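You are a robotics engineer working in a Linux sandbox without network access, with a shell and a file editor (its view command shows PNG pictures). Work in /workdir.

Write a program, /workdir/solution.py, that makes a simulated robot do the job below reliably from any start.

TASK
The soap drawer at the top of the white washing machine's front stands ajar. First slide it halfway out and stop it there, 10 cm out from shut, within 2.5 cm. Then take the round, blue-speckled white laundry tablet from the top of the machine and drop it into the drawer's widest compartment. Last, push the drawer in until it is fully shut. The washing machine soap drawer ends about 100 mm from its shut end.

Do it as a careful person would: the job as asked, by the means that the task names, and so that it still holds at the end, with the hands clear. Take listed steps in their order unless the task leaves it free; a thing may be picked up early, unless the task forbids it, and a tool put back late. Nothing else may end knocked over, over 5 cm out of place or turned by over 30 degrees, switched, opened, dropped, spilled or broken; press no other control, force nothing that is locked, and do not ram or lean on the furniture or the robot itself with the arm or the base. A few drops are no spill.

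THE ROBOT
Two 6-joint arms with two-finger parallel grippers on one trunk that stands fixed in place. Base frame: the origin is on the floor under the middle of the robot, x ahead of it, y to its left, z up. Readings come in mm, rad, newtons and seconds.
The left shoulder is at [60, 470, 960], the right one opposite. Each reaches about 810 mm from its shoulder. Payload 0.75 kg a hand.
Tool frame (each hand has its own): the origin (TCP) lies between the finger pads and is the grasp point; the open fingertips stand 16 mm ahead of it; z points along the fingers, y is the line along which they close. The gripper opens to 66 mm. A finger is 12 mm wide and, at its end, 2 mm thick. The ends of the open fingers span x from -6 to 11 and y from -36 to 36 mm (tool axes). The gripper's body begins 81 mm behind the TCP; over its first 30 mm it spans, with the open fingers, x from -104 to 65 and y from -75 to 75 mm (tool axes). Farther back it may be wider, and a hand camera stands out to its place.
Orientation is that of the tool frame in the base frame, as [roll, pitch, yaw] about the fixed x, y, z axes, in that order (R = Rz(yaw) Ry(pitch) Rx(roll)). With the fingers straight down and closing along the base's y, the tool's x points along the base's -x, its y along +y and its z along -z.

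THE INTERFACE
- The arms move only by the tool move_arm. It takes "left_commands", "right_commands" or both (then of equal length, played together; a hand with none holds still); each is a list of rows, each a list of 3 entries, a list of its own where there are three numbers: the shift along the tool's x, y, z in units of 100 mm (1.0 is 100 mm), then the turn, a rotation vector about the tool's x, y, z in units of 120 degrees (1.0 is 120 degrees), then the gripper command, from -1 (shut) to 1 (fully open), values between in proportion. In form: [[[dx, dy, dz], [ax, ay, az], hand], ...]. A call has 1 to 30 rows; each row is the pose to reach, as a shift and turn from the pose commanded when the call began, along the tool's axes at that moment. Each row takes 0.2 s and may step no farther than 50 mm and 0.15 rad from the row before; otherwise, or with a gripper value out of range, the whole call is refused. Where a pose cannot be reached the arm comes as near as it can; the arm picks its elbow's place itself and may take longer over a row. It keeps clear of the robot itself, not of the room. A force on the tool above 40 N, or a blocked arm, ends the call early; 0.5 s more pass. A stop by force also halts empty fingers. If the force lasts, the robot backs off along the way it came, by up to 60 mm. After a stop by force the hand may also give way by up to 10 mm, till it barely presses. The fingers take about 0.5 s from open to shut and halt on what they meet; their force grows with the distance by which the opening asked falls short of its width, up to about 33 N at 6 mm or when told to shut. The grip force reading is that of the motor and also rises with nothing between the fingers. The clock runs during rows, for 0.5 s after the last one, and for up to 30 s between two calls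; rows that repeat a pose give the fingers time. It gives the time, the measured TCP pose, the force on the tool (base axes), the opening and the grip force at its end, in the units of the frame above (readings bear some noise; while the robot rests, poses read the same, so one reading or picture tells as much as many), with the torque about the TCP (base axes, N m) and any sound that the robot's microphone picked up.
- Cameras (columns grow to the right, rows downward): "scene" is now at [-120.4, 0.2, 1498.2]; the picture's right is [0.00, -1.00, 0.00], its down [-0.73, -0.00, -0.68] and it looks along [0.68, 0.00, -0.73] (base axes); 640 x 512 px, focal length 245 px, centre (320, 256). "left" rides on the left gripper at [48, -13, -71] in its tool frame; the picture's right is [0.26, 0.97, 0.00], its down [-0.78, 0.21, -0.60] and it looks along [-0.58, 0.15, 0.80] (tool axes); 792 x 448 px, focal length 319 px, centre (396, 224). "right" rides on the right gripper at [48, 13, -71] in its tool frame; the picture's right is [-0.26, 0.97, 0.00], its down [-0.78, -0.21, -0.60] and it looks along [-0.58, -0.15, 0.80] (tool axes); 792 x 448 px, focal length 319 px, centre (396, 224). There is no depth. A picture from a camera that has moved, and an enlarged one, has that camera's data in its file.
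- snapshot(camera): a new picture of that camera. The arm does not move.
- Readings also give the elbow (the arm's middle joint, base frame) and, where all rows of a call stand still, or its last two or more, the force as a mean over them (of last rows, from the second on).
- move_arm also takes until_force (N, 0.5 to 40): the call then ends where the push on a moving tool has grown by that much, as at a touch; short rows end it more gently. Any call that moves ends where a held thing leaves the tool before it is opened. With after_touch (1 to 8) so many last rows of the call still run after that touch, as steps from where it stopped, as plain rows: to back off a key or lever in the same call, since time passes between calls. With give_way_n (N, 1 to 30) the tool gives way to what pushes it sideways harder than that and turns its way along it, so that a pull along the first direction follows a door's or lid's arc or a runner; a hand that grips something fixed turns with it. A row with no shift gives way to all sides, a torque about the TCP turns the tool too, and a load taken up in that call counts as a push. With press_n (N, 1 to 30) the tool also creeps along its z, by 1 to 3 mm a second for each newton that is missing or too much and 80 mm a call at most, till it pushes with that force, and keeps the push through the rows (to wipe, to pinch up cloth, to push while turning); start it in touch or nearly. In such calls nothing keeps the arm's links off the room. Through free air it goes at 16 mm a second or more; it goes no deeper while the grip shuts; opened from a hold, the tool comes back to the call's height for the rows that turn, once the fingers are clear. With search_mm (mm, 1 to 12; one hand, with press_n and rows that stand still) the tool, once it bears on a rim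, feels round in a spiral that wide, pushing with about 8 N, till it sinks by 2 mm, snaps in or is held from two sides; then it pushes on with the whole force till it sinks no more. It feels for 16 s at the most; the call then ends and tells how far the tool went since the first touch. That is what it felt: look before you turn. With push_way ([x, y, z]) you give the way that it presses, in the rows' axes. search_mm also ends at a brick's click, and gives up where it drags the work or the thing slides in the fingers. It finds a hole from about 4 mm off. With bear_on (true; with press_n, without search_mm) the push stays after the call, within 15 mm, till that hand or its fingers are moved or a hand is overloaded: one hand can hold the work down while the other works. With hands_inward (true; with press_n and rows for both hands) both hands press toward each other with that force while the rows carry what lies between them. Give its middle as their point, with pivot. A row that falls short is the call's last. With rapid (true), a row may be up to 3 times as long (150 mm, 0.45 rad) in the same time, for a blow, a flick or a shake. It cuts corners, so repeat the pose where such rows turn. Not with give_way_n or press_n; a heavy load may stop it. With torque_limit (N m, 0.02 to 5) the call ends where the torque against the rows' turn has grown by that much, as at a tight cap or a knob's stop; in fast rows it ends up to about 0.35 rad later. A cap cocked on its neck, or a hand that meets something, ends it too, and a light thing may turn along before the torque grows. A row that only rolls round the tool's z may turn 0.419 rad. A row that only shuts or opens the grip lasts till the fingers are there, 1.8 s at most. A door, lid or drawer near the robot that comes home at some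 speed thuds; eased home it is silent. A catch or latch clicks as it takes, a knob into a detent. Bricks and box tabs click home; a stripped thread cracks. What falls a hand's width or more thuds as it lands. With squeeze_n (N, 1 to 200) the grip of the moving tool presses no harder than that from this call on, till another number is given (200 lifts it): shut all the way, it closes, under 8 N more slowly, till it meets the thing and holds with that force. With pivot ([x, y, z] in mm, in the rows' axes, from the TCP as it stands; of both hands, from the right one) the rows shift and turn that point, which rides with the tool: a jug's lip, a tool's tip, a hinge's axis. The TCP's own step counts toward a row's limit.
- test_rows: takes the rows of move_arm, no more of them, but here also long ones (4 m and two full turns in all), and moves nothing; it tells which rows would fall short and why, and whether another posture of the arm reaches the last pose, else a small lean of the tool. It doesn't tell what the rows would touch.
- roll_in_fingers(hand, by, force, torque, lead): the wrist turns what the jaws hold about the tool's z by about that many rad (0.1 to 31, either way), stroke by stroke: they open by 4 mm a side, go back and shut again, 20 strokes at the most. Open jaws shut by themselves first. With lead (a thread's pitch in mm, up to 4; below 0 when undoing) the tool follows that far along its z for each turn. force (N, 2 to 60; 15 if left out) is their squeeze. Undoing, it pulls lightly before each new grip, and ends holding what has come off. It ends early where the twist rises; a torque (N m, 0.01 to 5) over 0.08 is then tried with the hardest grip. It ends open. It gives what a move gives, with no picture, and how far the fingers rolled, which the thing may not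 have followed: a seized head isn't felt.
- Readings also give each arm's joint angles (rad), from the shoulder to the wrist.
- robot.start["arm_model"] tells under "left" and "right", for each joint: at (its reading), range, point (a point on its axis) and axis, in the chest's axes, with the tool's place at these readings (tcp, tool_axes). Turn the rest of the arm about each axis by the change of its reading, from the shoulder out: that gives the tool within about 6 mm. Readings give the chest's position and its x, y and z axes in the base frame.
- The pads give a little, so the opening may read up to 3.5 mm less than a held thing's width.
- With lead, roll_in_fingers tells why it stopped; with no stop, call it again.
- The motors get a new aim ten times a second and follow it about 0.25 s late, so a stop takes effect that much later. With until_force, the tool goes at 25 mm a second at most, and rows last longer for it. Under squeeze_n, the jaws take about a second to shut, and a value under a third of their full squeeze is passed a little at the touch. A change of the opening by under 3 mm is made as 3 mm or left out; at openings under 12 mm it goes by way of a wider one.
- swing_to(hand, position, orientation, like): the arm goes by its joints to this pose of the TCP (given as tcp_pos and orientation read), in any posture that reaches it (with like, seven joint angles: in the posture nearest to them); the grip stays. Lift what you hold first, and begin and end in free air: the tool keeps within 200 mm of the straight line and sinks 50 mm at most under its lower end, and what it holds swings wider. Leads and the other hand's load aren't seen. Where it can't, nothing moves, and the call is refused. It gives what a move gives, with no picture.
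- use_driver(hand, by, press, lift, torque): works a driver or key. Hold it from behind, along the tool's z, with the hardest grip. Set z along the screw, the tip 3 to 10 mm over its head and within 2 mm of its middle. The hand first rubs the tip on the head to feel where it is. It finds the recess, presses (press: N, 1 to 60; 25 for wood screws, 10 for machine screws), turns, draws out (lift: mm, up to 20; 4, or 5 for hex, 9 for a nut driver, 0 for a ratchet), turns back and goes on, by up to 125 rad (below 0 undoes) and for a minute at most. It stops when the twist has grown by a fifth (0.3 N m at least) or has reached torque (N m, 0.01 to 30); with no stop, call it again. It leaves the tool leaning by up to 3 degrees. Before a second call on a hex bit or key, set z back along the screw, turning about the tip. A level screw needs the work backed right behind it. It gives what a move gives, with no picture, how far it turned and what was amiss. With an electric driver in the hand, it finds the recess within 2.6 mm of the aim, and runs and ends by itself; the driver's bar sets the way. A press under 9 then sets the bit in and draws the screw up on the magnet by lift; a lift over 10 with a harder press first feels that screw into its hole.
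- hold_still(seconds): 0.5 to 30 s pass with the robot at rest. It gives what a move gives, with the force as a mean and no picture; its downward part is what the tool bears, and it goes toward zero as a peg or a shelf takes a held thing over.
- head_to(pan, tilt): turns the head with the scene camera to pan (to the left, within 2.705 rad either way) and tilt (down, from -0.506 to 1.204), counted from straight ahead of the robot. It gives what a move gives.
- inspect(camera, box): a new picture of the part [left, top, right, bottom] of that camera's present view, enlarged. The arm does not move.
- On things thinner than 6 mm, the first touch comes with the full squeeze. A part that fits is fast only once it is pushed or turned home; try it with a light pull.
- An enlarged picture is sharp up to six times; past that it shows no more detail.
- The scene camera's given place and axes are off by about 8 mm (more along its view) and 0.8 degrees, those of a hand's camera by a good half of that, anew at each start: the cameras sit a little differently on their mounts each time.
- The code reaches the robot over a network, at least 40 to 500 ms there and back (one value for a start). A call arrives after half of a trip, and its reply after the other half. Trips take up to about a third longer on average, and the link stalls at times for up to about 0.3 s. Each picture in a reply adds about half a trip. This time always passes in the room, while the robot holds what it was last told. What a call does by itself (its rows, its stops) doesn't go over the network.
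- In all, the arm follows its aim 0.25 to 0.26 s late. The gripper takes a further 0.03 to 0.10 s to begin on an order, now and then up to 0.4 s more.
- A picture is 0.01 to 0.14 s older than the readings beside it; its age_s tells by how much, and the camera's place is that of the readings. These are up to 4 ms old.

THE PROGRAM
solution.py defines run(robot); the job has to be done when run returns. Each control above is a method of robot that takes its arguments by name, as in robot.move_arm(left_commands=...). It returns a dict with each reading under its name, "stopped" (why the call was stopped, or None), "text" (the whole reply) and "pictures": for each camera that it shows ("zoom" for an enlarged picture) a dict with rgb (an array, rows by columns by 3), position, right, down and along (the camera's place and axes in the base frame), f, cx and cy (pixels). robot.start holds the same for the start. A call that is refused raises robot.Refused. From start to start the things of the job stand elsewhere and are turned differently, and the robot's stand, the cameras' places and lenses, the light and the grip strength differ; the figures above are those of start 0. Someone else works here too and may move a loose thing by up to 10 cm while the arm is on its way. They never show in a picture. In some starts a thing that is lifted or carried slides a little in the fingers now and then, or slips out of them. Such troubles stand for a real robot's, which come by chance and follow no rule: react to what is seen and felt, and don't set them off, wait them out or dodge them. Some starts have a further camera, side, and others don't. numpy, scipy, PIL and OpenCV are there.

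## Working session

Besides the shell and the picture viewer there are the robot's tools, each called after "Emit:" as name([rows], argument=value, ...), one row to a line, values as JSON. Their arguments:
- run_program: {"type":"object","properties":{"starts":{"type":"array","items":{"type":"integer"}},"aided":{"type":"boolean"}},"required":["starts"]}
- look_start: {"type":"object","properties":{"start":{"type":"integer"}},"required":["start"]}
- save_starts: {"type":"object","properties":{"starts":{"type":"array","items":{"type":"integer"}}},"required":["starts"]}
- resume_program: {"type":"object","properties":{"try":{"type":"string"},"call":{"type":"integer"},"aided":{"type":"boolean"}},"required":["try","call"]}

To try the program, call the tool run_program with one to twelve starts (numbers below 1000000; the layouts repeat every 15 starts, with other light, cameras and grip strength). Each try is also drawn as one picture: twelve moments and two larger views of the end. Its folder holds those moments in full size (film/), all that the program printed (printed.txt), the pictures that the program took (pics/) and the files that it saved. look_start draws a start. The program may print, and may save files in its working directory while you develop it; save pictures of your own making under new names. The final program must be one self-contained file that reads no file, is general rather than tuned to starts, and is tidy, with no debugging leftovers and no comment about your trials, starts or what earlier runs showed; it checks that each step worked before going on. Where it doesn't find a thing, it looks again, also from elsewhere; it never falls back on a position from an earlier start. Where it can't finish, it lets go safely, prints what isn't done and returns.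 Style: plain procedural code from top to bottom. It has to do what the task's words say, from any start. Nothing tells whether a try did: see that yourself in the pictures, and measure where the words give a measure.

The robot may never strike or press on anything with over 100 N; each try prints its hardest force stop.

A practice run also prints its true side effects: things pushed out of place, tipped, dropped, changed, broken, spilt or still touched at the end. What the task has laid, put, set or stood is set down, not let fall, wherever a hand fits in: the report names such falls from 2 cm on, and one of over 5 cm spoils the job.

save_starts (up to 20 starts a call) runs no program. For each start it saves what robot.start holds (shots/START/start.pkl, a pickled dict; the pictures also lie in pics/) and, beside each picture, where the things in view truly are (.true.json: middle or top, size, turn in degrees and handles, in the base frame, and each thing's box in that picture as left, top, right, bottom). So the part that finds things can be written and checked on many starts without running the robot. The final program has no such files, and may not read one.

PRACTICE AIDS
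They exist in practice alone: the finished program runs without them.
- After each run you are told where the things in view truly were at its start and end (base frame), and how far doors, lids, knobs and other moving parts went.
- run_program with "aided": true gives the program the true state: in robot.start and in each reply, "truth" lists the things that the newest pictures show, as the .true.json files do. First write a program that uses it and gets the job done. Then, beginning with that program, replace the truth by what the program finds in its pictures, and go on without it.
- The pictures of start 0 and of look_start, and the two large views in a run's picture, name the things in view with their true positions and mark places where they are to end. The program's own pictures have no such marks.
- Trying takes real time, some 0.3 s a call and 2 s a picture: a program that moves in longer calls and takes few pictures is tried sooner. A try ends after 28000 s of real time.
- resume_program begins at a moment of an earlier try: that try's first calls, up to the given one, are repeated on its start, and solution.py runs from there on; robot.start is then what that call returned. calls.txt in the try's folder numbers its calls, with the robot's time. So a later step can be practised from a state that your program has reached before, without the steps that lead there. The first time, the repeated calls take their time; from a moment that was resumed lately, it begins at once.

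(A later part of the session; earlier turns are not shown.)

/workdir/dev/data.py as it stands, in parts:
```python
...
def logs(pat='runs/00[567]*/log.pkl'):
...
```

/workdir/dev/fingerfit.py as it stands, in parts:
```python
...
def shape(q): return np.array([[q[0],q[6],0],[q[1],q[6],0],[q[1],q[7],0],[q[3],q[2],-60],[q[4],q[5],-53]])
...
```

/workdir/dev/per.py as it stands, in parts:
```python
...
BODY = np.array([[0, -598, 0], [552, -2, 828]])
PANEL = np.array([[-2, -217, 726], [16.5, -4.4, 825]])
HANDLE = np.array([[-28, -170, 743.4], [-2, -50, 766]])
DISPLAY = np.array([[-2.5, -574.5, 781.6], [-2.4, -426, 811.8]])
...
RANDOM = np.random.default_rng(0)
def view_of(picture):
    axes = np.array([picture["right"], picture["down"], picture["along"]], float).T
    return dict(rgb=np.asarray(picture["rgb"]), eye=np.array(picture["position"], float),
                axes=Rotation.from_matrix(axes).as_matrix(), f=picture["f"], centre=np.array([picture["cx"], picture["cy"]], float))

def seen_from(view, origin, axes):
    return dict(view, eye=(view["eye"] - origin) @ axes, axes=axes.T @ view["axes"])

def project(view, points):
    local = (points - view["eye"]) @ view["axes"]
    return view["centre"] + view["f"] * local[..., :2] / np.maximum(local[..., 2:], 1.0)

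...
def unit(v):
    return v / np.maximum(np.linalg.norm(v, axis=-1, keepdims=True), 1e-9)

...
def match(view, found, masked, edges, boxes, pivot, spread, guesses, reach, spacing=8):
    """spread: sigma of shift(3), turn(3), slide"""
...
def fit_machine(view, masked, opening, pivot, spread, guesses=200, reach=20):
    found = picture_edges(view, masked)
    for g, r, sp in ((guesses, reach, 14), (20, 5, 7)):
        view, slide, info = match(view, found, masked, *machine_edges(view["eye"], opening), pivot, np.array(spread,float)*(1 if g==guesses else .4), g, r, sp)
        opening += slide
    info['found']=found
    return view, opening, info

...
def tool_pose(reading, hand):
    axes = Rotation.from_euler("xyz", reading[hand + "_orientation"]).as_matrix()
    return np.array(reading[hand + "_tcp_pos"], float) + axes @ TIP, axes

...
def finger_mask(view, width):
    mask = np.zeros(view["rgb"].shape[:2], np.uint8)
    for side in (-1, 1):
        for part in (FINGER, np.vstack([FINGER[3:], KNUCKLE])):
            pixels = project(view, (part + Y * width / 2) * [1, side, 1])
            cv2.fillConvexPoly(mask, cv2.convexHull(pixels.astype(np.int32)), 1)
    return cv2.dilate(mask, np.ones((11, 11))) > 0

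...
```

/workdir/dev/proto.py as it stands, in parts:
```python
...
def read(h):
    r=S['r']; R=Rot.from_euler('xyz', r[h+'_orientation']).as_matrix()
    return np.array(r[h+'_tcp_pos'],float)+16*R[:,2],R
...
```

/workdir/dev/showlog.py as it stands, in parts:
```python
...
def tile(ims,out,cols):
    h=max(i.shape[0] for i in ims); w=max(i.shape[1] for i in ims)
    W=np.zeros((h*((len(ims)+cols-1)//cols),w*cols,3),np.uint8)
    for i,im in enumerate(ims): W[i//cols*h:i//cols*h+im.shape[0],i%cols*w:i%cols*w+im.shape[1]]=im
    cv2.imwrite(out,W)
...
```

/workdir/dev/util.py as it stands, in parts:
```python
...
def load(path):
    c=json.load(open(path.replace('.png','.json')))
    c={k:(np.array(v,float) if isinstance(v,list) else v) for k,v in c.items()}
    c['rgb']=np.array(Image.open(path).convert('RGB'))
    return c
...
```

View /workdir/pics/a.png

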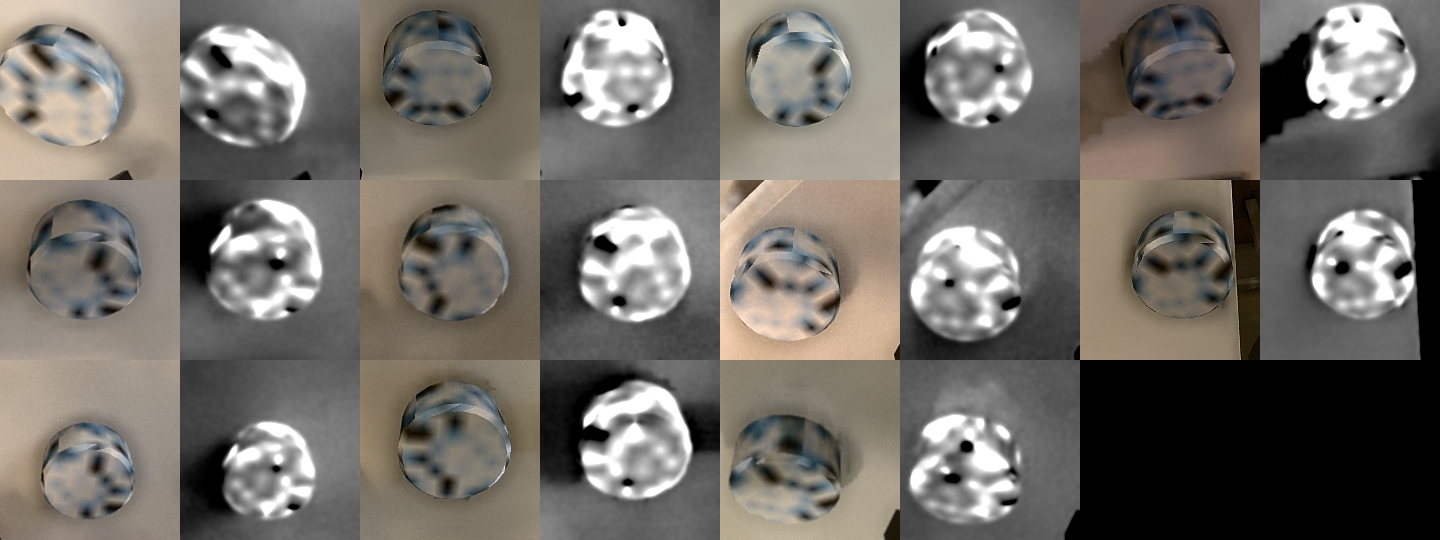

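```bash
cd /workdir; python - <<'E'
s=open('dev/per.py').read()
s=s.replace("HANDLE = np.array([[-28, -170, 743.4], [-2, -50, 766]])","HANDLE = np.array([[-28, -170, 743.4], [8, -50, 766]])")
s=s.replace("[[-2, -217, 726], [16.5","[[-2, -217, 727], [16.5")
s+='''

def colour_maps(view):
    red, green, blue = np.log(cv2.GaussianBlur(view["rgb"].astype(np.float32), (0, 0), 1.0) + 10).transpose(2, 0, 1)
    return blue - red, np.minimum(red, blue) - green > 0.25

def tablet_scores(view, blueness, centres, axis, gaps):
    sight = unit(centres - view["eye"])[:, None]
    side = unit(np.cross(sight, view["axes"][:, 1]))
    angles = np.linspace(0, 2 * np.pi, 32, endpoint=False)[:, None]
    out = np.cos(angles) * side + np.sin(angles) * np.cross(sight, side)
    along = out @ axis[:, None]
    rim = centres[:, None] + 16 * unit(out - along * axis) + 7 * np.clip(along * 5, -1, 1) * axis + 2 * out
    total = 0
    for gap in gaps:
        inner, outer = (cv2.remap(blueness, (project(view, rim + out * g) - 0.5).astype(np.float32), None, cv2.INTER_LINEAR, borderValue=np.nan) for g in (-gap, gap))
        total += np.nan_to_num(np.tanh((inner - outer) / 0.08)).mean(1)
    return total / len(gaps)

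def find_tablet(view, masked, region, level, slack):
    blueness, purple = colour_maps(view)
    blueness[masked | (cv2.dilate(purple.astype(np.uint8), np.ones((5, 5))) > 0)] = np.nan
    grid = np.mgrid[region[0][0]:region[1][0]:4, region[0][1]:region[1][1]:4, level + 9:level + 10].reshape(3, -1).T.astype(float)
    start = grid[tablet_scores(view, blueness, grid, Z, [5]).argmax()]
    best = (-1,)
    for axis in [Z] + [np.array([np.cos(a), np.sin(a), 0]) for a in np.radians(range(0, 180, 30))]:
        height = level + (9 if axis[2] else 18)
        sight = start - view["eye"]
        centre = view["eye"] + sight * (height - view["eye"][2]) / sight[2]
        for size in np.geomspace(1, 0.08, 7):
            tries = centre + size * (RANDOM.normal(size=(150, 3)) * [2.5, 2.5, 0] + RANDOM.normal(size=(150, 1)) * slack * sight / sight[2])
            scores = tablet_scores(view, blueness, tries, axis, [0.8, 2]) - 0.01 * ((tries[:, 2] - height) / slack) ** 2
            centre = tries[np.argsort(-scores)[:8]].mean(0)
        best = max(best, (scores.max() + 0.05 * axis[2], tuple(centre), tuple(axis)))
    return best[0], np.array(best[1]), np.array(best[2])
'''
open('dev/per.py','w').write(s)
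E
cat > dev/tabfit.py <<'E'
import sys,time,pickle; sys.path.insert(0,'dev')
from per import *; from data import logs; from showlog import tile
L=list(logs()); M=pickle.load(open('dev/mounts.pkl','rb')); last=None
for run,O,s,tag,cam,r,rep in L:
    t=[t for t in rep.get('truth',[]) if t['name']=='laundry tablet']; T=np.array(t[0]['centre'])-O if t else np.full(3,np.nan)
    if run!=last: print(run); last=run
    t0=time.time()
    if cam in('left','right') and tag in('tab_high','tab_hover','tab_low','after'):
        v=view_of(rep['pictures'][cam]); _,v['eye'],v['axes']=M[run,cam]; m=finger_mask(v,r[cam+'_grip_width'])
        p,R=tool_pose(r,cam); p=p-O; v=dict(v,eye=p+R@v['eye'],axes=R@v['axes'])
        if tag=='after':
            v,_,_=fit_machine(v,m,s,p,[12,12,12,.045,.045,.045,.5],500,25); sc,c,a=find_tablet(v,m,[[30-s,-100],[60,-40]],741,3)
        else: sc,c,a=find_tablet(v,m,[p[:2]-130,p[:2]+130],850,6)
    elif cam=='zoom' and tag in('machine2','dropped','shut'):
        v=seen_from(view_of(rep['pictures'][cam]),O,np.eye(3)); m=np.zeros(v['rgb'].shape[:2],bool)
        v,s2,info=fit_machine(v,m,s,np.array([0,-200,850.]),[8,8,8,.012,.012,.012,5],30,10)
        sc,c,a=find_tablet(v,m,[[30-s,-100],[80,-40]],741,1) if tag=='dropped' else find_tablet(v,m,[[0,-600],[552,0]],850,1)
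    else: continue
    print(f'  {cam[0]} {tag:9s} {sc:.2f}',(c-T).round(1),a.round(1) if a[2]==0 else '',end=' |' if tag not in('tab_hover','shut') else '\n')
E
time python dev/tabfit.py | tr -s ' '
```

```text
005_start2
 z machine2 0.74 [ 0.6 0.8 -0. ] | r tab_high 0.93 [-1.5 -9.3 1.2] | r tab_hover 0.89 [ 3.1 -6.3 -0.9] 
 r tab_low 0.76 [ 4. -5.9 -1.1] | r after 0.29 [ -47.2 171.9 -109.5] | z dropped 0.33 [-28.6 165.2 -99.9] [-0.5 0.9 0. ] | z shut 0.90 [-0.3 -0.4 -0. ] 
006_start11
 z machine2 0.71 [ 1.4 -0.7 0. ] | r tab_high 0.66 [-0.7 -6.8 -4.2] [0.9 0.5 0. ] | r tab_hover 0.84 [ 0.4 -5.7 -5. ] 
 r tab_low 0.73 [ 3.3 -4.3 -5.2] | r after 0.90 [-0.9 1.3 -4.2] | z dropped 0.43 [ 48.8 -10.7 -0. ] | z shut 0.32 [ 51.5 56. 118. ] [0. 1. 0.]
006_start5
 z machine2 0.73 [-0.6 0.3 -0. ] | r tab_high 0.77 [-0.4 -5.9 -1.3] [1. 0. 0.] | r tab_hover 0.76 [-1.1 -2.9 -0.9] 
 r tab_low 0.56 [-1. -0.3 -1. ] | r after 0.36 [ 58. -47.2 8. ] [0. 1. 0.] | z dropped 0.46 [ 77.6 -37.8 0. ] | z shut 0.25 [ 83.9 41.6 109. ] 
006_start8
 z machine2 0.60 [-10.1 1. 8.9] [-0.5 0.9 0. ] | r tab_high 0.49 [117.6 60.2 4.4] | r tab_hover 0.78 [ 1.4 6.8 -7.4] 
 r tab_low 0.51 [92.5 57.6 5. ] | r after 0.80 [ 3.5 2.2 -6.5] | z dropped 0.54 [ 1. 0.2 -0. ] | z shut 0.46 [ 17.4 52.5 118. ] [0. 1. 0.]
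007_start0
 z machine2 0.64 [ 0.3 1.3 -0.1] | r tab_high 0.64 [-4.3 2.2 1.8] [0.9 0.5 0. ] | r tab_hover 0.82 [-1.4 -1.7 2.7] 
 r tab_low 0.77 [ 2. -2.7 1.2] | r after 0.28 [ 81.3 -19.4 0.4] | z dropped 0.47 [ 70.3 -31.8 9.1] [1. 0. 0.] | z shut 0.21 [153. 45.2 118.1] [1. 0. 0.]
007_start1
 z machine2 0.79 [ 1.4 0.7 -0. ] | r tab_high 0.95 [-1.2 4.4 1.7] | r tab_hover 0.92 [0.4 3. 1.1] 
 r tab_low 0.69 [0.5 2.2 0.7] | r after 0.47 [37.7 -2.6 8.2] [0.9 0.5 0. ] | z dropped 0.57 [ 22.9 -14.4 9.1] [-0.5 0.9 0. ] | z shut 0.50 [-72. 52.2 117.7] [0. 1. 0.]
007_start12
 z machine2 0.70 [-8.6 0.2 9.1] [0.5 0.9 0. ] | l tab_high 0.89 [-0.7 -6.2 1.1] | l tab_hover 0.93 [-1.3 -5.5 2.6] 
 l tab_low 0.94 [-2. -3.4 2.3] | l after 0.89 [0.7 0.4 0.5] | z dropped 0.37 [ 55.7 -24.7 0. ] | z shut 0.52 [-50.9 34.1 117.9] [0. 1. 0.]
007_start13
 z machine2 0.78 [-0.3 2.4 0. ] | l tab_high 0.91 [-2.8 8. -0.3] | l tab_hover 0.89 [-0.8 8. -1.8] 
 l tab_low 0.87 [ 1.4 7.4 -2.3] | l after 0.49 [ -50.8 -31.5 -108.6] | z dropped 0.49 [ -64.3 -35.4 -100. ] [0. 1. 0.] | z shut 0.79 [-0.4 1. -0. ] 
007_start4
 z machine2 0.70 [-0.9 0.4 -0.1] | r tab_high 0.83 [-0.2 0.9 1.2] | r tab_hover 0.81 [0.3 1.1 0.1] 
 r tab_low 0.75 [ 1.4 0.3 -1.2] | r after 0.90 [ 0.1 1. -1.6] | z dropped 0.50 [ 68. -43.6 0.1] | z shut 0.19 [-12.9 33.7 117.9] [1. 0. 0.]
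007_start7
 z machine2 0.78 [ 0.1 1.2 -0. ] | r tab_high 1.00 [-0.9 2.7 -0.4] | r tab_hover 0.98 [-0.3 2.9 1.4] 
 r tab_low 0.89 [ 0.5 2.9 -0.3] | r after 0.48 [39.4 6.1 10.4] [0.5 0.9 0. ] | z dropped 0.36 [40.5 -3. 9. ] [1. 0. 0.] | z shut 0.23 [ 70.5 58.2 109. ] 
007_start9
 z machine2 0.53 [-10.8 -2.3 8.9] [-0.9 0.5 0. ] | l tab_high 0.56 [-0. -7.8 6.6] [-0.9 0.5 0. ] | l tab_hover 0.80 [ 8.8 -6.1 1.9] [0.5 0.9 0. ]
 l tab_low 0.82 [ 16.4 -11.2 0.9] [0.5 0.9 0. ] | l after 0.76 [ 19.4 -17.6 -82.3] [1. 0. 0.] | z dropped 0.73 [ 62.2 11.8 -81. ] [0. 1. 0.] | z shut 0.54 [nan nan nan] [0. 1. 0.]
real	0m14.840s
user	0m14.353s
sys	0m0.850s
```

```bash
cd /workdir; python - <<'E'
s=open('dev/per.py').read()
i=s.index('def colour_maps')
s=s[:i]+'''def colour_maps(view):
    red, green, blue = np.log(cv2.GaussianBlur(view["rgb"].astype(np.float32), (0, 0), 1.0) + 10).transpose(2, 0, 1)
    return blue - red, np.minimum(red, blue) - green > 0.25

def tablet_scores(view, blueness, centres, axis, gaps):
    sight = unit(centres - view["eye"])[:, None]
    side = unit(np.cross(sight, view["axes"][:, 1]))
    angles = np.linspace(0, 2 * np.pi, 32, endpoint=False)[:, None]
    out = np.cos(angles) * side + np.sin(angles) * np.cross(sight, side)
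    along = out @ axis[:, None]
    rim = centres[:, None] + 16 * unit(out - along * axis) + 7 * np.clip(along * 5, -1, 1) * axis + 2 * out

    def read(inset):
        pixels = project(view, rim - out * inset) - 0.5
        return cv2.remap(blueness, pixels.astype(np.float32), None, cv2.INTER_LINEAR, borderValue=np.nan)

    outline = np.mean([np.nan_to_num(np.tanh((read(gap) - read(-gap)) / 0.08)).mean(1) for gap in gaps], 0)
    inside = read(5)
    speckle = np.nan_to_num(np.abs(2 * inside - np.roll(inside, 2, 1) - np.roll(inside, -2, 1))).mean(1)
    return outline, speckle

def find_tablet(view, masked, region, level, slack):
    blueness, purple = colour_maps(view)
    blueness[masked | (cv2.dilate(purple.astype(np.uint8), np.ones((5, 5))) > 0)] = np.nan
    grid = np.mgrid[region[0][0]:region[1][0]:4, region[0][1]:region[1][1]:4, level + 9:level + 10].reshape(3, -1).T.astype(float)
    o,sp=tablet_scores(view, blueness, grid, Z, [5])
    start = grid[(o*np.minimum(1,sp/.05)).argmax()]
    best = (-1,)
    for axis in [Z] + [np.array([np.cos(a), np.sin(a), 0]) for a in np.radians(range(0, 180, 30))]:
        height = level + (9 if axis[2] else 18)
        sight = start - view["eye"]
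        centre = view["eye"] + sight * (height - view["eye"][2]) / sight[2]
        for size in np.geomspace(1, 0.08, 7):
            tries = centre + size * (RANDOM.normal(size=(150, 3)) * [2.5, 2.5, 0] + RANDOM.normal(size=(150, 1)) * slack * sight / sight[2])
            scores = tablet_scores(view, blueness, tries, axis, [1, 2.5])[0] - 0.01 * ((tries[:, 2] - height) / slack) ** 2
            centre = tries[np.argsort(-scores)[:8]].mean(0)
        best = max(best, (scores.max() - 0.15 * (1-axis[2]), tuple(centre), tuple(axis)))
    sp=tablet_scores(view, blueness, np.array([best[1]]), np.array(best[2]), [1])[1][0]
    return (best[0],sp), np.array(best[1]), np.array(best[2])
'''
open('dev/per.py','w').write(s)
E
sed -i "s/{sc:.2f}/{sc[0]:.2f} {sc[1]:.2f}/; s/(c-T).round(1)/(c-T).round().astype(int)/" dev/tabfit.py; python dev/tabfit.py 2>/dev/null| tr -s ' '
```

```text
005_start2
 z machine2 0.74 0.10 [1 1 0] | r tab_high 0.88 0.11 [-2 -9 2] | r tab_hover 0.85 0.27 [ 3 -6 -1] 
 r tab_low 0.72 0.25 [ 5 -6 -1] | r after 0.22 0.10 [ -37 155 -109] | z dropped 0.32 0.08 [ -21 154 -109] | z shut 0.87 0.12 [0 0 0] 
006_start11
 z machine2 0.71 0.11 [1 0 0] | r tab_high 0.60 0.11 [-1 -7 -6] | r tab_hover 0.80 0.24 [ 1 -6 -6] 
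 r tab_low 0.68 0.30 [ 3 -4 -5] | r after 0.87 0.19 [-1 1 -4] | z dropped 0.42 0.03 [ 51 -11 0] | z shut 0.40 0.03 [-63 54 118] [0. 1. 0.]
006_start5
 z machine2 0.74 0.11 [-1 0 0] | r tab_high 0.66 0.17 [ 0 -6 0] | r tab_hover 0.72 0.21 [ 0 -2 -1] 
 r tab_low 0.54 0.14 [-1 -1 -4] | r after 0.44 0.08 [ 0 -2 0] | z dropped 0.26 0.02 [-5 -4 0] | z shut 0.20 0.01 [ 61 42 109] 
006_start8
 z machine2 0.56 0.09 [ 4 -4 0] | r tab_high 0.49 0.02 [118 61 4] | r tab_hover 0.76 0.21 [ 1 7 -7] 
 r tab_low 0.50 0.22 [ 5 8 -2] [-0.5 0.9 0. ] | r after 0.78 0.26 [ 3 2 -6] | z dropped 0.53 0.32 [1 0 0] | z shut 0.30 0.02 [ 18 52 118] [0. 1. 0.]
007_start0
 z machine2 0.64 0.10 [0 1 0] | r tab_high 0.53 0.13 [-5 2 4] | r tab_hover 0.77 0.19 [-1 -2 2] 
 r tab_low 0.75 0.26 [ 2 -3 1] | r after 0.22 0.03 [52 17 -1] | z dropped 0.47 0.04 [ 80 -31 0] | z shut 0.17 0.01 [164 47 109] 
007_start1
 z machine2 0.79 0.09 [1 1 0] | r tab_high 0.90 0.22 [-2 4 2] | r tab_hover 0.88 0.25 [0 3 1] 
 r tab_low 0.66 0.49 [1 2 0] | r after 0.39 0.05 [49 2 2] | z dropped 0.49 0.05 [ 30 -13 0] | z shut 0.20 0.01 [ 93 49 109] 
007_start12
 z machine2 0.69 0.10 [-1 1 0] | l tab_high 0.84 0.17 [-1 -6 1] | l tab_hover 0.88 0.15 [-1 -6 3] 
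 l tab_low 0.89 0.16 [-2 -3 2] | l after 0.85 0.22 [1 0 1] | z dropped 0.27 0.10 [ 56 -44 0] | z shut 0.39 0.02 [-51 34 118] [0. 1. 0.]
007_start13
 z machine2 0.77 0.11 [-1 2 0] | l tab_high 0.86 0.20 [-3 8 0] | l tab_hover 0.86 0.26 [-1 9 -1] 
 l tab_low 0.81 0.24 [ 1 8 -2] | l after 0.47 0.02 [ -51 -32 -109] | z dropped 0.41 0.02 [ -55 -31 -109] | z shut 0.77 0.25 [0 1 0] 
007_start4
 z machine2 0.71 0.09 [-1 0 0] | r tab_high 0.79 0.16 [-1 1 2] | r tab_hover 0.76 0.21 [0 1 0] 
 r tab_low 0.75 0.21 [ 5 2 -8] | r after 0.82 0.30 [ 1 1 -2] | z dropped 0.49 0.05 [ 68 -44 0] | z shut 0.15 0.01 [ -2 35 109] 
007_start7
 z machine2 0.78 0.08 [0 1 0] | r tab_high 0.94 0.24 [-1 3 0] | r tab_hover 0.93 0.26 [0 3 1] 
 r tab_low 0.84 0.29 [0 3 0] | r after 0.43 0.02 [47 10 0] | z dropped 0.28 0.16 [102 6 0] | z shut 0.18 0.05 [ -4 78 109] 
007_start9
 z machine2 0.55 0.09 [-1 -2 0] | l tab_high 0.50 0.13 [ 2 -9 4] | l tab_hover 0.69 0.09 [ 9 -6 2] [0.5 0.9 0. ]
 l tab_low 0.70 0.13 [ 16 -11 1] [0.5 0.9 0. ] | l after 0.65 0.08 [ 19 -18 -82] [1. 0. 0.] | z dropped 0.66 0.13 [ 69 15 -90] | z shut 0.40 0.01 [-9223372036854775808 -9223372036854775808 -9223372036854775808] [0. 1. 0.]
```

```bash
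cd /workdir; cat > /tmp/c.py <<'E'
import sys,time,pickle; sys.path.insert(0,'dev')
from per import *; from data import logs; from showlog import tile
import per
M=pickle.load(open('dev/mounts.pkl','rb')); ims=[]
for run,O,s,tag,cam,r,rep in logs():
    if (run,tag) in(('007_start9','tab_hover'),('007_start9','tab_low'),('006_start8','tab_low'),('007_start9','tab_high')) and cam!='zoom':
        T=np.array([t for t in rep.get('truth',[]) if t['name']=='laundry tablet'][0]['centre'])-O
        v=view_of(rep['pictures'][cam]); _,v['eye'],v['axes']=M[run,cam]; m=finger_mask(v,r[cam+'_grip_width'])
        p,R=tool_pose(r,cam); p=p-O; v=dict(v,eye=p+R@v['eye'],axes=R@v['axes'])
        b,_=colour_maps(v); b[m]=np.nan
        tr=T+RANDOM.normal(size=(30000,3))*[8,8,4]; o,sp=tablet_scores(v,b,tr,Z,[1,2.5]); c=tr[o.argmax()]; print(run,tag,o.max(),c-T)
        im=np.hstack([v['rgb'][...,::-1],cv2.cvtColor(np.clip(100+np.nan_to_num(b-np.nanmedian(b))*700,0,255).astype(np.uint8),cv2.COLOR_GRAY2BGR)])
        a=np.linspace(0,6.28,40)
        for z in(-9,9):
            for q in project(v,c+np.c_[18*np.cos(a),18*np.sin(a),a*0+z]).astype(int):
                for dx in(0,792): cv2.circle(im,(q[0]+dx,q[1]),1,(0,255,0),-1)
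        q=np.clip(project(v,c).astype(int),100,600); ims.append(np.hstack([im[q[1]-100:q[1]+100,q[0]-100+dx:q[0]+100+dx] for dx in(0,792)]))
tile(ims,'pics/a.png',4)
E
rm pics/a.png; python /tmp/c.py
```

```text
006_start8 tab_low 0.55568147 [-0.78804784  9.27235193 -6.01555796]
007_start9 tab_high 0.49743584 [ 1.67890331 -8.54838589  4.80144819]
007_start9 tab_hover 0.6831319 [ 2.08115667 -3.44876867 10.70922077]
007_start9 tab_low 0.609314 [-1.43063552  3.64846449 13.03206492]
```

View /workdir/pics/a.png

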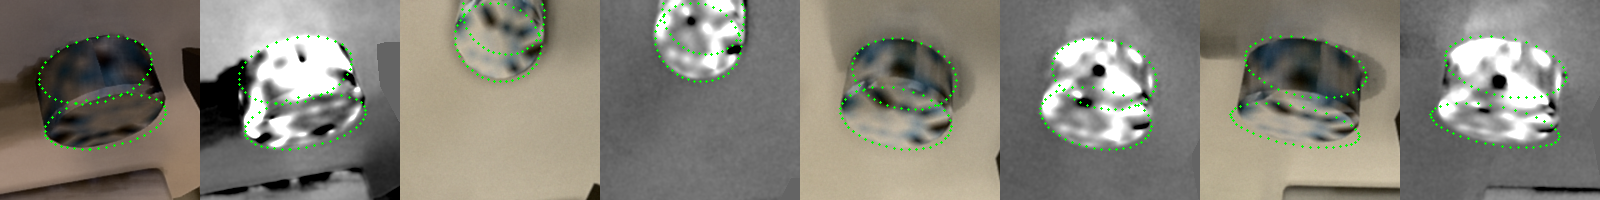

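```bash
cd /workdir
python - <<'E'
import pickle,numpy as np
for n in (0,5,8,13):
    s=pickle.load(open(f'shots/{n}/start.pkl','rb'))
    if n==0:
        print([k for k in s]); m=s['arm_model']['left']; print(m if not isinstance(m,dict) else {k:(np.round(v,2).tolist() if not isinstance(v,(dict,str)) and not (isinstance(v,list) and isinstance(v[0],dict)) else v) for k,v in m.items()})
    print(s['chest position'],s['left_tcp_pos'],s['right_tcp_pos'],s['head pan, tilt'],{k:(p['rgb'].shape,round(p['f'])) for k,p in s['pictures'].items()})
O,L=pickle.load(open('runs/007_start0/log.pkl','rb'))
for t,c,r,s in L[:4]: p=s['pictures'][c]; print(t,c,np.round(p['position'],1),np.round(p['along'],3),p['f'],p['cx'],p['cy'],[k for k in s])
E
```

```text
['stopped', 'text', 'clock', 'left_tcp_pos', 'left_orientation', 'left_ft_force', 'left_ft_torque', 'left_grip_width', 'left_finger_force', 'left_joint angles', 'left_elbow', 'right_tcp_pos', 'right_orientation', 'right_ft_force', 'right_ft_torque', 'right_grip_width', 'right_finger_force', 'right_joint angles', 'right_elbow', 'chest position', 'chest axes', 'head pan, tilt', 'pictures', 'arm_model']Traceback (most recent call last):
  File "<stdin>", line 5, in <module>
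    return _wrapfunc(a, 'round', decimals=decimals, out=out)
    return _wrapit(obj, method, *args, **kwds)
    result = getattr(arr, method)(*args, **kwds)
numpy._core._exceptions._UFuncOutputCastingError: Cannot cast ufunc 'multiply' output from dtype('float64') to dtype('bool') with casting rule 'same_kind'
```

```bash
cd /workdir; python - <<'E'
import pickle,numpy as np
for n in (0,5,8,13):
    s=pickle.load(open(f'shots/{n}/start.pkl','rb'))
    if n==0: print(str(s['arm_model']['left'])[:1500])
    print(s['chest position'],s['left_tcp_pos'],s['right_tcp_pos'],s['head pan, tilt'],{k:(p['rgb'].shape,round(p['f'])) for k,p in s['pictures'].items()})
O,L=pickle.load(open('runs/007_start0/log.pkl','rb'))
for t,c,r,s in L[:4]: p=s['pictures'][c]; print(t,c,np.round(p['position'],1),np.round(p['along'],3),p['f'],p['cx'],p['cy'],[k for k in s])
E
```

```text
{'at': [1.04807, 0.22183, 0.00017, 1.27217, 0.0014, 1.65998, 1.04598], 'range': [[-3.05433, 3.05433], [-1.81514, 1.22173], [0.0, 0.0], [0.03491, 3.10669], [-3.05433, 3.05433], [-1.8326, 2.19911], [-3.05433, 3.05433]], 'point': [[60.0, 470.0, -48.0], [60.0, 470.0, 0.0], [60.0, 470.0, 0.0], [122.0, 362.5, 279.5], [221.5, 189.7, 294.9], [271.3, 103.3, 302.5], [270.5, 104.3, 197.8]], 'axis': [[0.0, 0.0, -1.0], [0.8665, 0.4993, 0.0], [0.0, 0.0, 0.0], [0.8665, 0.4993, 0.0], [-0.4978, 0.8639, -0.0766], [0.8665, 0.4992, -0.0014], [0.0074, -0.0101, 0.9999]], 'slides': [False, False, False, False, False, False, False], 'tcp': [269.9, 105.3, 102.8], 'tool_axes': [[-1.0, 0.0014, 0.0066], [0.0015, 0.9999, 0.0101], [-0.0066, 0.0101, -0.9999]]}
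[0.0, -0.1, 960.0] [270.0, 105.3, 1062.7] [323.4, -143.3, 1020.1] [0.002, 0.824] {'scene': ((512, 640, 3), 245), 'right': ((448, 792, 3), 319), 'left': ((448, 792, 3), 319)}
[-0.0, -0.0, 960.0] [325.0, 142.1, 1041.0] [323.7, -143.4, 1019.5] [-0.157, 0.738] {'scene': ((512, 640, 3), 274), 'right': ((448, 792, 3), 319), 'left': ((448, 792, 3), 319), 'side': ((568, 760, 3), 780)}
[0.1, -0.0, 959.9] [288.0, 37.9, 1051.4] [382.3, -345.1, 1045.6] [-0.131, 0.787] {'scene': ((512, 640, 3), 269), 'right': ((448, 792, 3), 319), 'left': ((448, 792, 3), 319), 'side': ((568, 760, 3), 692)}
[-0.2, 0.1, 959.9] [358.1, 300.1, 1058.9] [349.3, -57.2, 1017.2] [0.096, 0.822] {'scene': ((512, 640, 3), 313), 'right': ((448, 792, 3), 319), 'left': ((448, 792, 3), 319), 'side': ((568, 760, 3), 780)}
first scene [-120.   -13.3 1500.4] [ 0.689 -0.105 -0.717] 244.8 320.0 256.0 ['stopped', 'text', 'taken', 'truth', 'pictures']
wide zoom [-120.   -13.3 1500.4] [ 0.689 -0.105 -0.717] 446.0 305.4 277.0 ['stopped', 'text', '1.82 times; it has an f, cx and cy of its own', 'truth', 'pictures']
machine zoom [-120.   -13.3 1500.4] [ 0.689 -0.105 -0.717] 745.9 301.7 315.4 ['stopped', 'text', '3.05 times; it has an f, cx and cy of its own', 'truth', 'pictures']
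drawer zoom [-120.   -13.3 1500.4] [ 0.689 -0.105 -0.717] 1491.9 557.7 128.0 ['stopped', 'text', '6.09 times; it has an f, cx and cy of its own', 'truth', 'pictures']
```

```bash
cd /workdir; cat > dev/src.py <<'E'
"""Open the soap drawer halfway, drop the tablet into its widest compartment, and shut it.

Lengths are in mm. Places are given in the machine's frame: its origin lies on the floor under
the front left corner of the top, x runs into the machine, y to the left and z up.
A "view" is a picture together with its camera's place (eye) and axes.
"""
import itertools
from types import SimpleNamespace

import cv2
import numpy as np
from scipy.spatial import cKDTree
from scipy.spatial.transform import Rotation

X, Y, Z = np.eye(3)
HANDS = ("left", "right")
RANDOM = np.random.default_rng(0)

# The machine's shape, as boxes (low corner, high corner), with the drawer shut.
TOP, RIM, TRAY_FLOOR = 850.0, 815.0, 741.0
SLAB = np.array([[0, -600, 828.5], [552, 0, TOP]])
BODY = np.array([[8, -598, 0], [552, -2, 738]])
PANEL = np.array([[-2, -217, 727], [16.5, -4.4, 825]])
HANDLE = np.array([[-28, -170, 743.4], [8, -50, 766]])
DISPLAY = np.array([[-2.5, -574.5, 781.6], [-2.4, -426, 811.8]])
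WALLS = (-27, -112.5, -156.5, -199)
WIDEST = (WALLS[0] + WALLS[1]) / 2
DRAWER_MIDDLE = (PANEL[0, 1] + PANEL[1, 1]) / 2
HALFWAY = 100.0
TABLET_RADIUS, TABLET_HEIGHT = 18.0, 18.0

# The hand's shape in tool axes, from the point between the fingertips (TIP, from the TCP).
# A finger's y counts outward from its inner face.
TIP = np.array([3.5, 0, 16])
FINGER = np.array([[-4.8, 0, 0], [5.1, 0, 0], [5.1, 2, 0], [-26.5, 6, -60], [15.8, 25.3, -53]])
KNUCKLE = np.array([[-40, 10, -97], [0, 0, -97], [22, 0, -66], [24, 32, -66], [20, 42, -85], [-30, 42, -90]])
PALM = np.array([[-108, -35, -97], [-108, 35, -97], [-108, -35, -150], [-108, 35, -150], [-35, -75, -97],
                 [-35, 75, -97], [35, -75, -97], [35, 75, -97], [62, -35, -78], [62, 35, -78]])
FULLY_OPEN, WRIST_TO_TIP, WRIST_REACH = 66.0, 216.0, 578.0


# ---------------------------------------------------------------- geometry

def unit(vectors):
    return vectors / np.maximum(np.linalg.norm(vectors, axis=-1, keepdims=True), 1e-9)


def tilted(towards, lean, heading):
    """Tool axes: fingers down, camera facing `heading`, tips leaning `towards` (all in degrees)."""
    angles = [towards, -lean, heading - towards]
    return Rotation.from_euler("ZYZ", angles, degrees=True).as_matrix() @ np.diag([-1.0, 1, -1])


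def bearing(vector):
    return np.degrees(np.arctan2(vector[1], vector[0]))


def lean_of(axes):
    return np.degrees(np.arccos(np.clip(-axes[2, 2], -1, 1)))


def distance_to_boxes(points, boxes):
    """The least distance from any of the points to any of the boxes; below 0 inside one."""
    least = np.inf
    for low, high in boxes:
        beyond = np.maximum(low - points, points - high)
        least = min(least, (np.linalg.norm(np.maximum(beyond, 0), axis=-1) + np.minimum(beyond.max(-1), 0)).min())
    return least


def hand_points(width):
    """Points on the outside of the hand, in tool axes."""
    finger = np.vstack([np.linspace(FINGER[0], FINGER[3], 13), np.linspace(FINGER[2], FINGER[4], 13),
                        np.linspace(FINGER[0] + 2 * Y, [-22, 24, -55], 13), KNUCKLE]) + Y * width / 2
    return np.vstack([finger, finger * [1, -1, 1], PALM])


def view_of(picture):
    axes = np.array([picture["right"], picture["down"], picture["along"]], float).T
    return dict(rgb=np.asarray(picture["rgb"]), eye=np.array(picture["position"], float),
                axes=Rotation.from_matrix(axes).as_matrix(), f=picture["f"],
                centre=np.array([picture["cx"], picture["cy"]], float))


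def seen_from(view, origin, axes):
    """The same view, in the frame with this origin and these axes."""
    return dict(view, eye=(view["eye"] - origin) @ axes, axes=axes.T @ view["axes"])


def project(view, points):
    local = (points - view["eye"]) @ view["axes"]
    return view["centre"] + view["f"] * local[..., :2] / np.maximum(local[..., 2:], 1.0)


def back_project(view, pixels, axis, level):
    """Where the rays through the pixels meet the plane on which coordinate `axis` equals `level`."""
    flat = (pixels - view["centre"]) / view["f"]
    rays = np.concatenate([flat, np.ones_like(flat[..., :1])], -1) @ view["axes"].T
    return view["eye"] + rays * (level - view["eye"][axis]) / rays[..., axis:axis + 1]


# ---------------------------------------------------------------- fitting known edges to a picture
# An edge is (start, end, direction of its darker side, whether it slides with the drawer).

def box_outline(box, radius, eye):
    """The edges that outline a rounded box as seen from the eye."""
    low, high = box[0] + radius, box[1] - radius
    for along, side_a, side_b in itertools.product((X, Y, Z), (-1, 1), (-1, 1)):
        face_a, face_b = np.roll(along, 1) * side_a, np.roll(along, 2) * side_b
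        start = np.where(face_a + face_b > 0, high, low)
        end = start + (high - low) * along
        if ((eye - start) @ face_a > radius) != ((eye - start) @ face_b > radius):
            out = unit(np.cross(along, start - eye))
            out *= np.sign(out @ (face_a + face_b))
            yield start + radius * out, end + radius * out, out


def machine_edges(eye, opening):
    """The machine's edges, and the boxes that can hide them."""
    panel, handle = PANEL - opening * X, HANDLE - opening * X
    edges = [(*edge, False) for edge in box_outline(SLAB, 4, eye)]
    edges += [(*edge, True) for edge in (*box_outline(panel, 4, eye), *box_outline(handle, 0, eye))]
    if eye[0] < -100:
        edges += [(start, end, -out, False) for start, end, out in box_outline(DISPLAY, 0, eye)]
    for y, side in itertools.product(WALLS, (-1.5, 1.5)):
        edges.append((np.array([28 - opening, y + side, RIM]), np.array([28, y + side, RIM]), Y * side, False))
    return edges, [SLAB, BODY, panel, handle]


def finger_edges(eye, width):
    edges = []
    for side, (i, j) in itertools.product((-1, 1), ((0, 1), (0, 3), (2, 4))):
        corners = (FINGER + Y * width / 2) * [1, side, 1]
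        inward = unit(np.cross(corners[j] - corners[i], corners[i] - eye))
        edges.append((corners[i], corners[j], inward * np.sign(inward @ (corners.mean(0) - corners[i])), False))
    return edges, []


def behind_boxes(eye, points, boxes):
    hidden = np.zeros(len(points), bool)
    for box in boxes:
        crossings = (box + [[1.6], [-1.6]] - eye)[:, None] / (points - eye + 1e-9)
        enter, leave = crossings.min(0).max(1), crossings.max(0).min(1)
        hidden |= (enter < leave) & (enter < 1) & (leave > 0)
    return hidden


def sample_edges(view, edges, boxes, spacing):
    """Points along the visible edges, their normals in the picture, and whether they slide."""
    samples = []
    size = np.array(view["rgb"].shape[1::-1])
    for start, end, dark, slides in edges:
        points = np.linspace(start, end, int(np.linalg.norm(end - start)) + 2)
        pixels = project(view, points)
        keep = ((points - view["eye"]) @ view["axes"][:, 2] > 25) & ~behind_boxes(view["eye"], points, boxes)
        keep &= ((pixels > -40) & (pixels < size + 40)).all(1)
        points, pixels = points[keep], pixels[keep]
        if len(points) < 3:
            continue
        normal = unit(pixels[-1] - pixels[0])[::-1] * [1, -1]
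        normal *= np.sign(normal @ (project(view, points[0] + dark) - pixels[0]))
        stretch = (np.linalg.norm(pixels - pixels[0], axis=1) / spacing + 0.5).astype(int)
        samples += [[*points[k], *normal, slides] for k in np.unique(stretch, return_index=True)[1][1:]]
    samples = np.array(samples).reshape(-1, 6)
    return samples[:, :3], samples[:, 3:5], samples[:, 5:]


def picture_edges(view, covered=None, contrast=0.012):
    """The picture's edge pixels, searchable by place and by the direction of their darker side."""
    grey = cv2.GaussianBlur(np.log(view["rgb"].mean(2, dtype=np.float32) + 25), (0, 0), 1.2)
    covered = np.zeros(grey.shape, bool) if covered is None else covered
    gx, gy = ((cv2.Sobel(grey, cv2.CV_32F, k, 1 - k) * 1250).astype(np.int16) for k in (1, 0))
    v, u = np.nonzero((cv2.Canny(gx, gy, contrast * 1e4, contrast * 2e4, L2gradient=True) > 0) & ~covered)
    pixels, normals = np.c_[u, v] + 0.5, -unit(np.c_[gx[v, u], gy[v, u]].astype(float))
    return SimpleNamespace(pixels=pixels, normals=normals, covered=covered, tree=cKDTree(np.c_[pixels, 30 * normals]))


def match(view, found, model, pivot, spread, guesses, reach, spacing):
    """Shift, turn (about the pivot) and slide a model until its edges lie on the found ones.

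    `spread` is the expected size of these seven corrections. Many guesses are refined together,
    while the distance within which an edge attracts shrinks from `reach` pixels.
    """
    points, normals, slides = sample_edges(view, *model, spacing)
    if len(points) < 10 or len(found.pixels) < 10:
        return SimpleNamespace(view=view, slide=0.0, score=-np.inf, quality=0.0)
    size, spread = np.array(found.covered.shape[::-1]), np.array(spread, float)

    def place(corrections):
        turns = Rotation.from_rotvec(corrections[:, 3:6]).as_matrix()
        local = points - pivot - slides * X * corrections[:, None, 6:]
        return project(view, local @ turns.transpose(0, 2, 1) + pivot + corrections[:, None, :3])

    slope = ((place(np.diag(spread) / 100) - project(view, points)) * normals).sum(2).T * 100
    state = np.vstack([np.zeros(7), RANDOM.normal(size=(guesses, 7))])
    for width in np.geomspace(reach, 1.5, 16):
        pixels = place(state * spread)
        cells = np.clip(pixels, 0, size - 1).astype(int)
        visible = (np.abs(pixels - size / 2) < size / 2 - 3).all(2) & ~found.covered[cells[..., 1], cells[..., 0]]
        near = found.tree.query(np.concatenate([pixels, np.broadcast_to(30 * normals, pixels.shape)], 2), eps=0.3)[1]
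        gap = found.pixels[near] - pixels
        across = (gap * normals).sum(2)
        miss = across ** 2 + np.maximum((gap ** 2).sum(2) - across ** 2 - 9, 0)
        support = visible * ((found.normals[near] * normals).sum(2) > 0.92) / (1 + miss / width ** 2) ** 2
        scores = (support - 0.25 * visible).sum(1) - (state ** 2).sum(1) / 2
        weighted = support[:, None] * slope.T / width ** 2
        state += np.linalg.solve(weighted @ slope + np.eye(7), weighted @ across[..., None] - state[..., None])[..., 0]
        order = np.argsort(-scores)
        state = state[order[:max(3, int(len(state) * 0.75))]]
    best, correction = order[0], state[0] * spread
    turn = Rotation.from_rotvec(correction[3:6]).as_matrix()
    return SimpleNamespace(view=seen_from(view, pivot + correction[:3] - turn @ pivot, turn), slide=correction[6],
                           score=scores[best], quality=support[best].sum() / max(visible[best].sum(), 600 / spacing))


def fit_machine(view, found, opening, pivot, spread, guesses, reach):
    """Correct the view's place and the drawer's opening, roughly first and then finely."""
    rough = match(view, found, machine_edges(view["eye"], opening), pivot, spread, guesses, reach, 14)
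    opening += rough.slide
    fine = match(rough.view, found, machine_edges(rough.view["eye"], opening), pivot,
                 np.minimum(spread, [4, 4, 4, 0.02, 0.02, 0.02, 3]), 30, 5, 7)
    fine.opening = opening + fine.slide
    return fine


# ---------------------------------------------------------------- finding the tablet and the bottle

def colour_maps(view):
    """How blue each pixel is, and which pixels are purple."""
    red, green, blue = np.log(cv2.GaussianBlur(view["rgb"].astype(np.float32), (0, 0), 1.0) + 10).transpose(2, 0, 1)
    return blue - red, np.minimum(red, blue) - green > 0.25


def tablet_scores(view, blueness, centres, axes, gaps):
    """For each supposed tablet: how clearly its outline parts blue from less blue, and how speckled it is."""
    sight, axes = unit(centres - view["eye"])[:, None], axes[..., None, :]
    side = unit(np.cross(sight, view["axes"][:, 1]))
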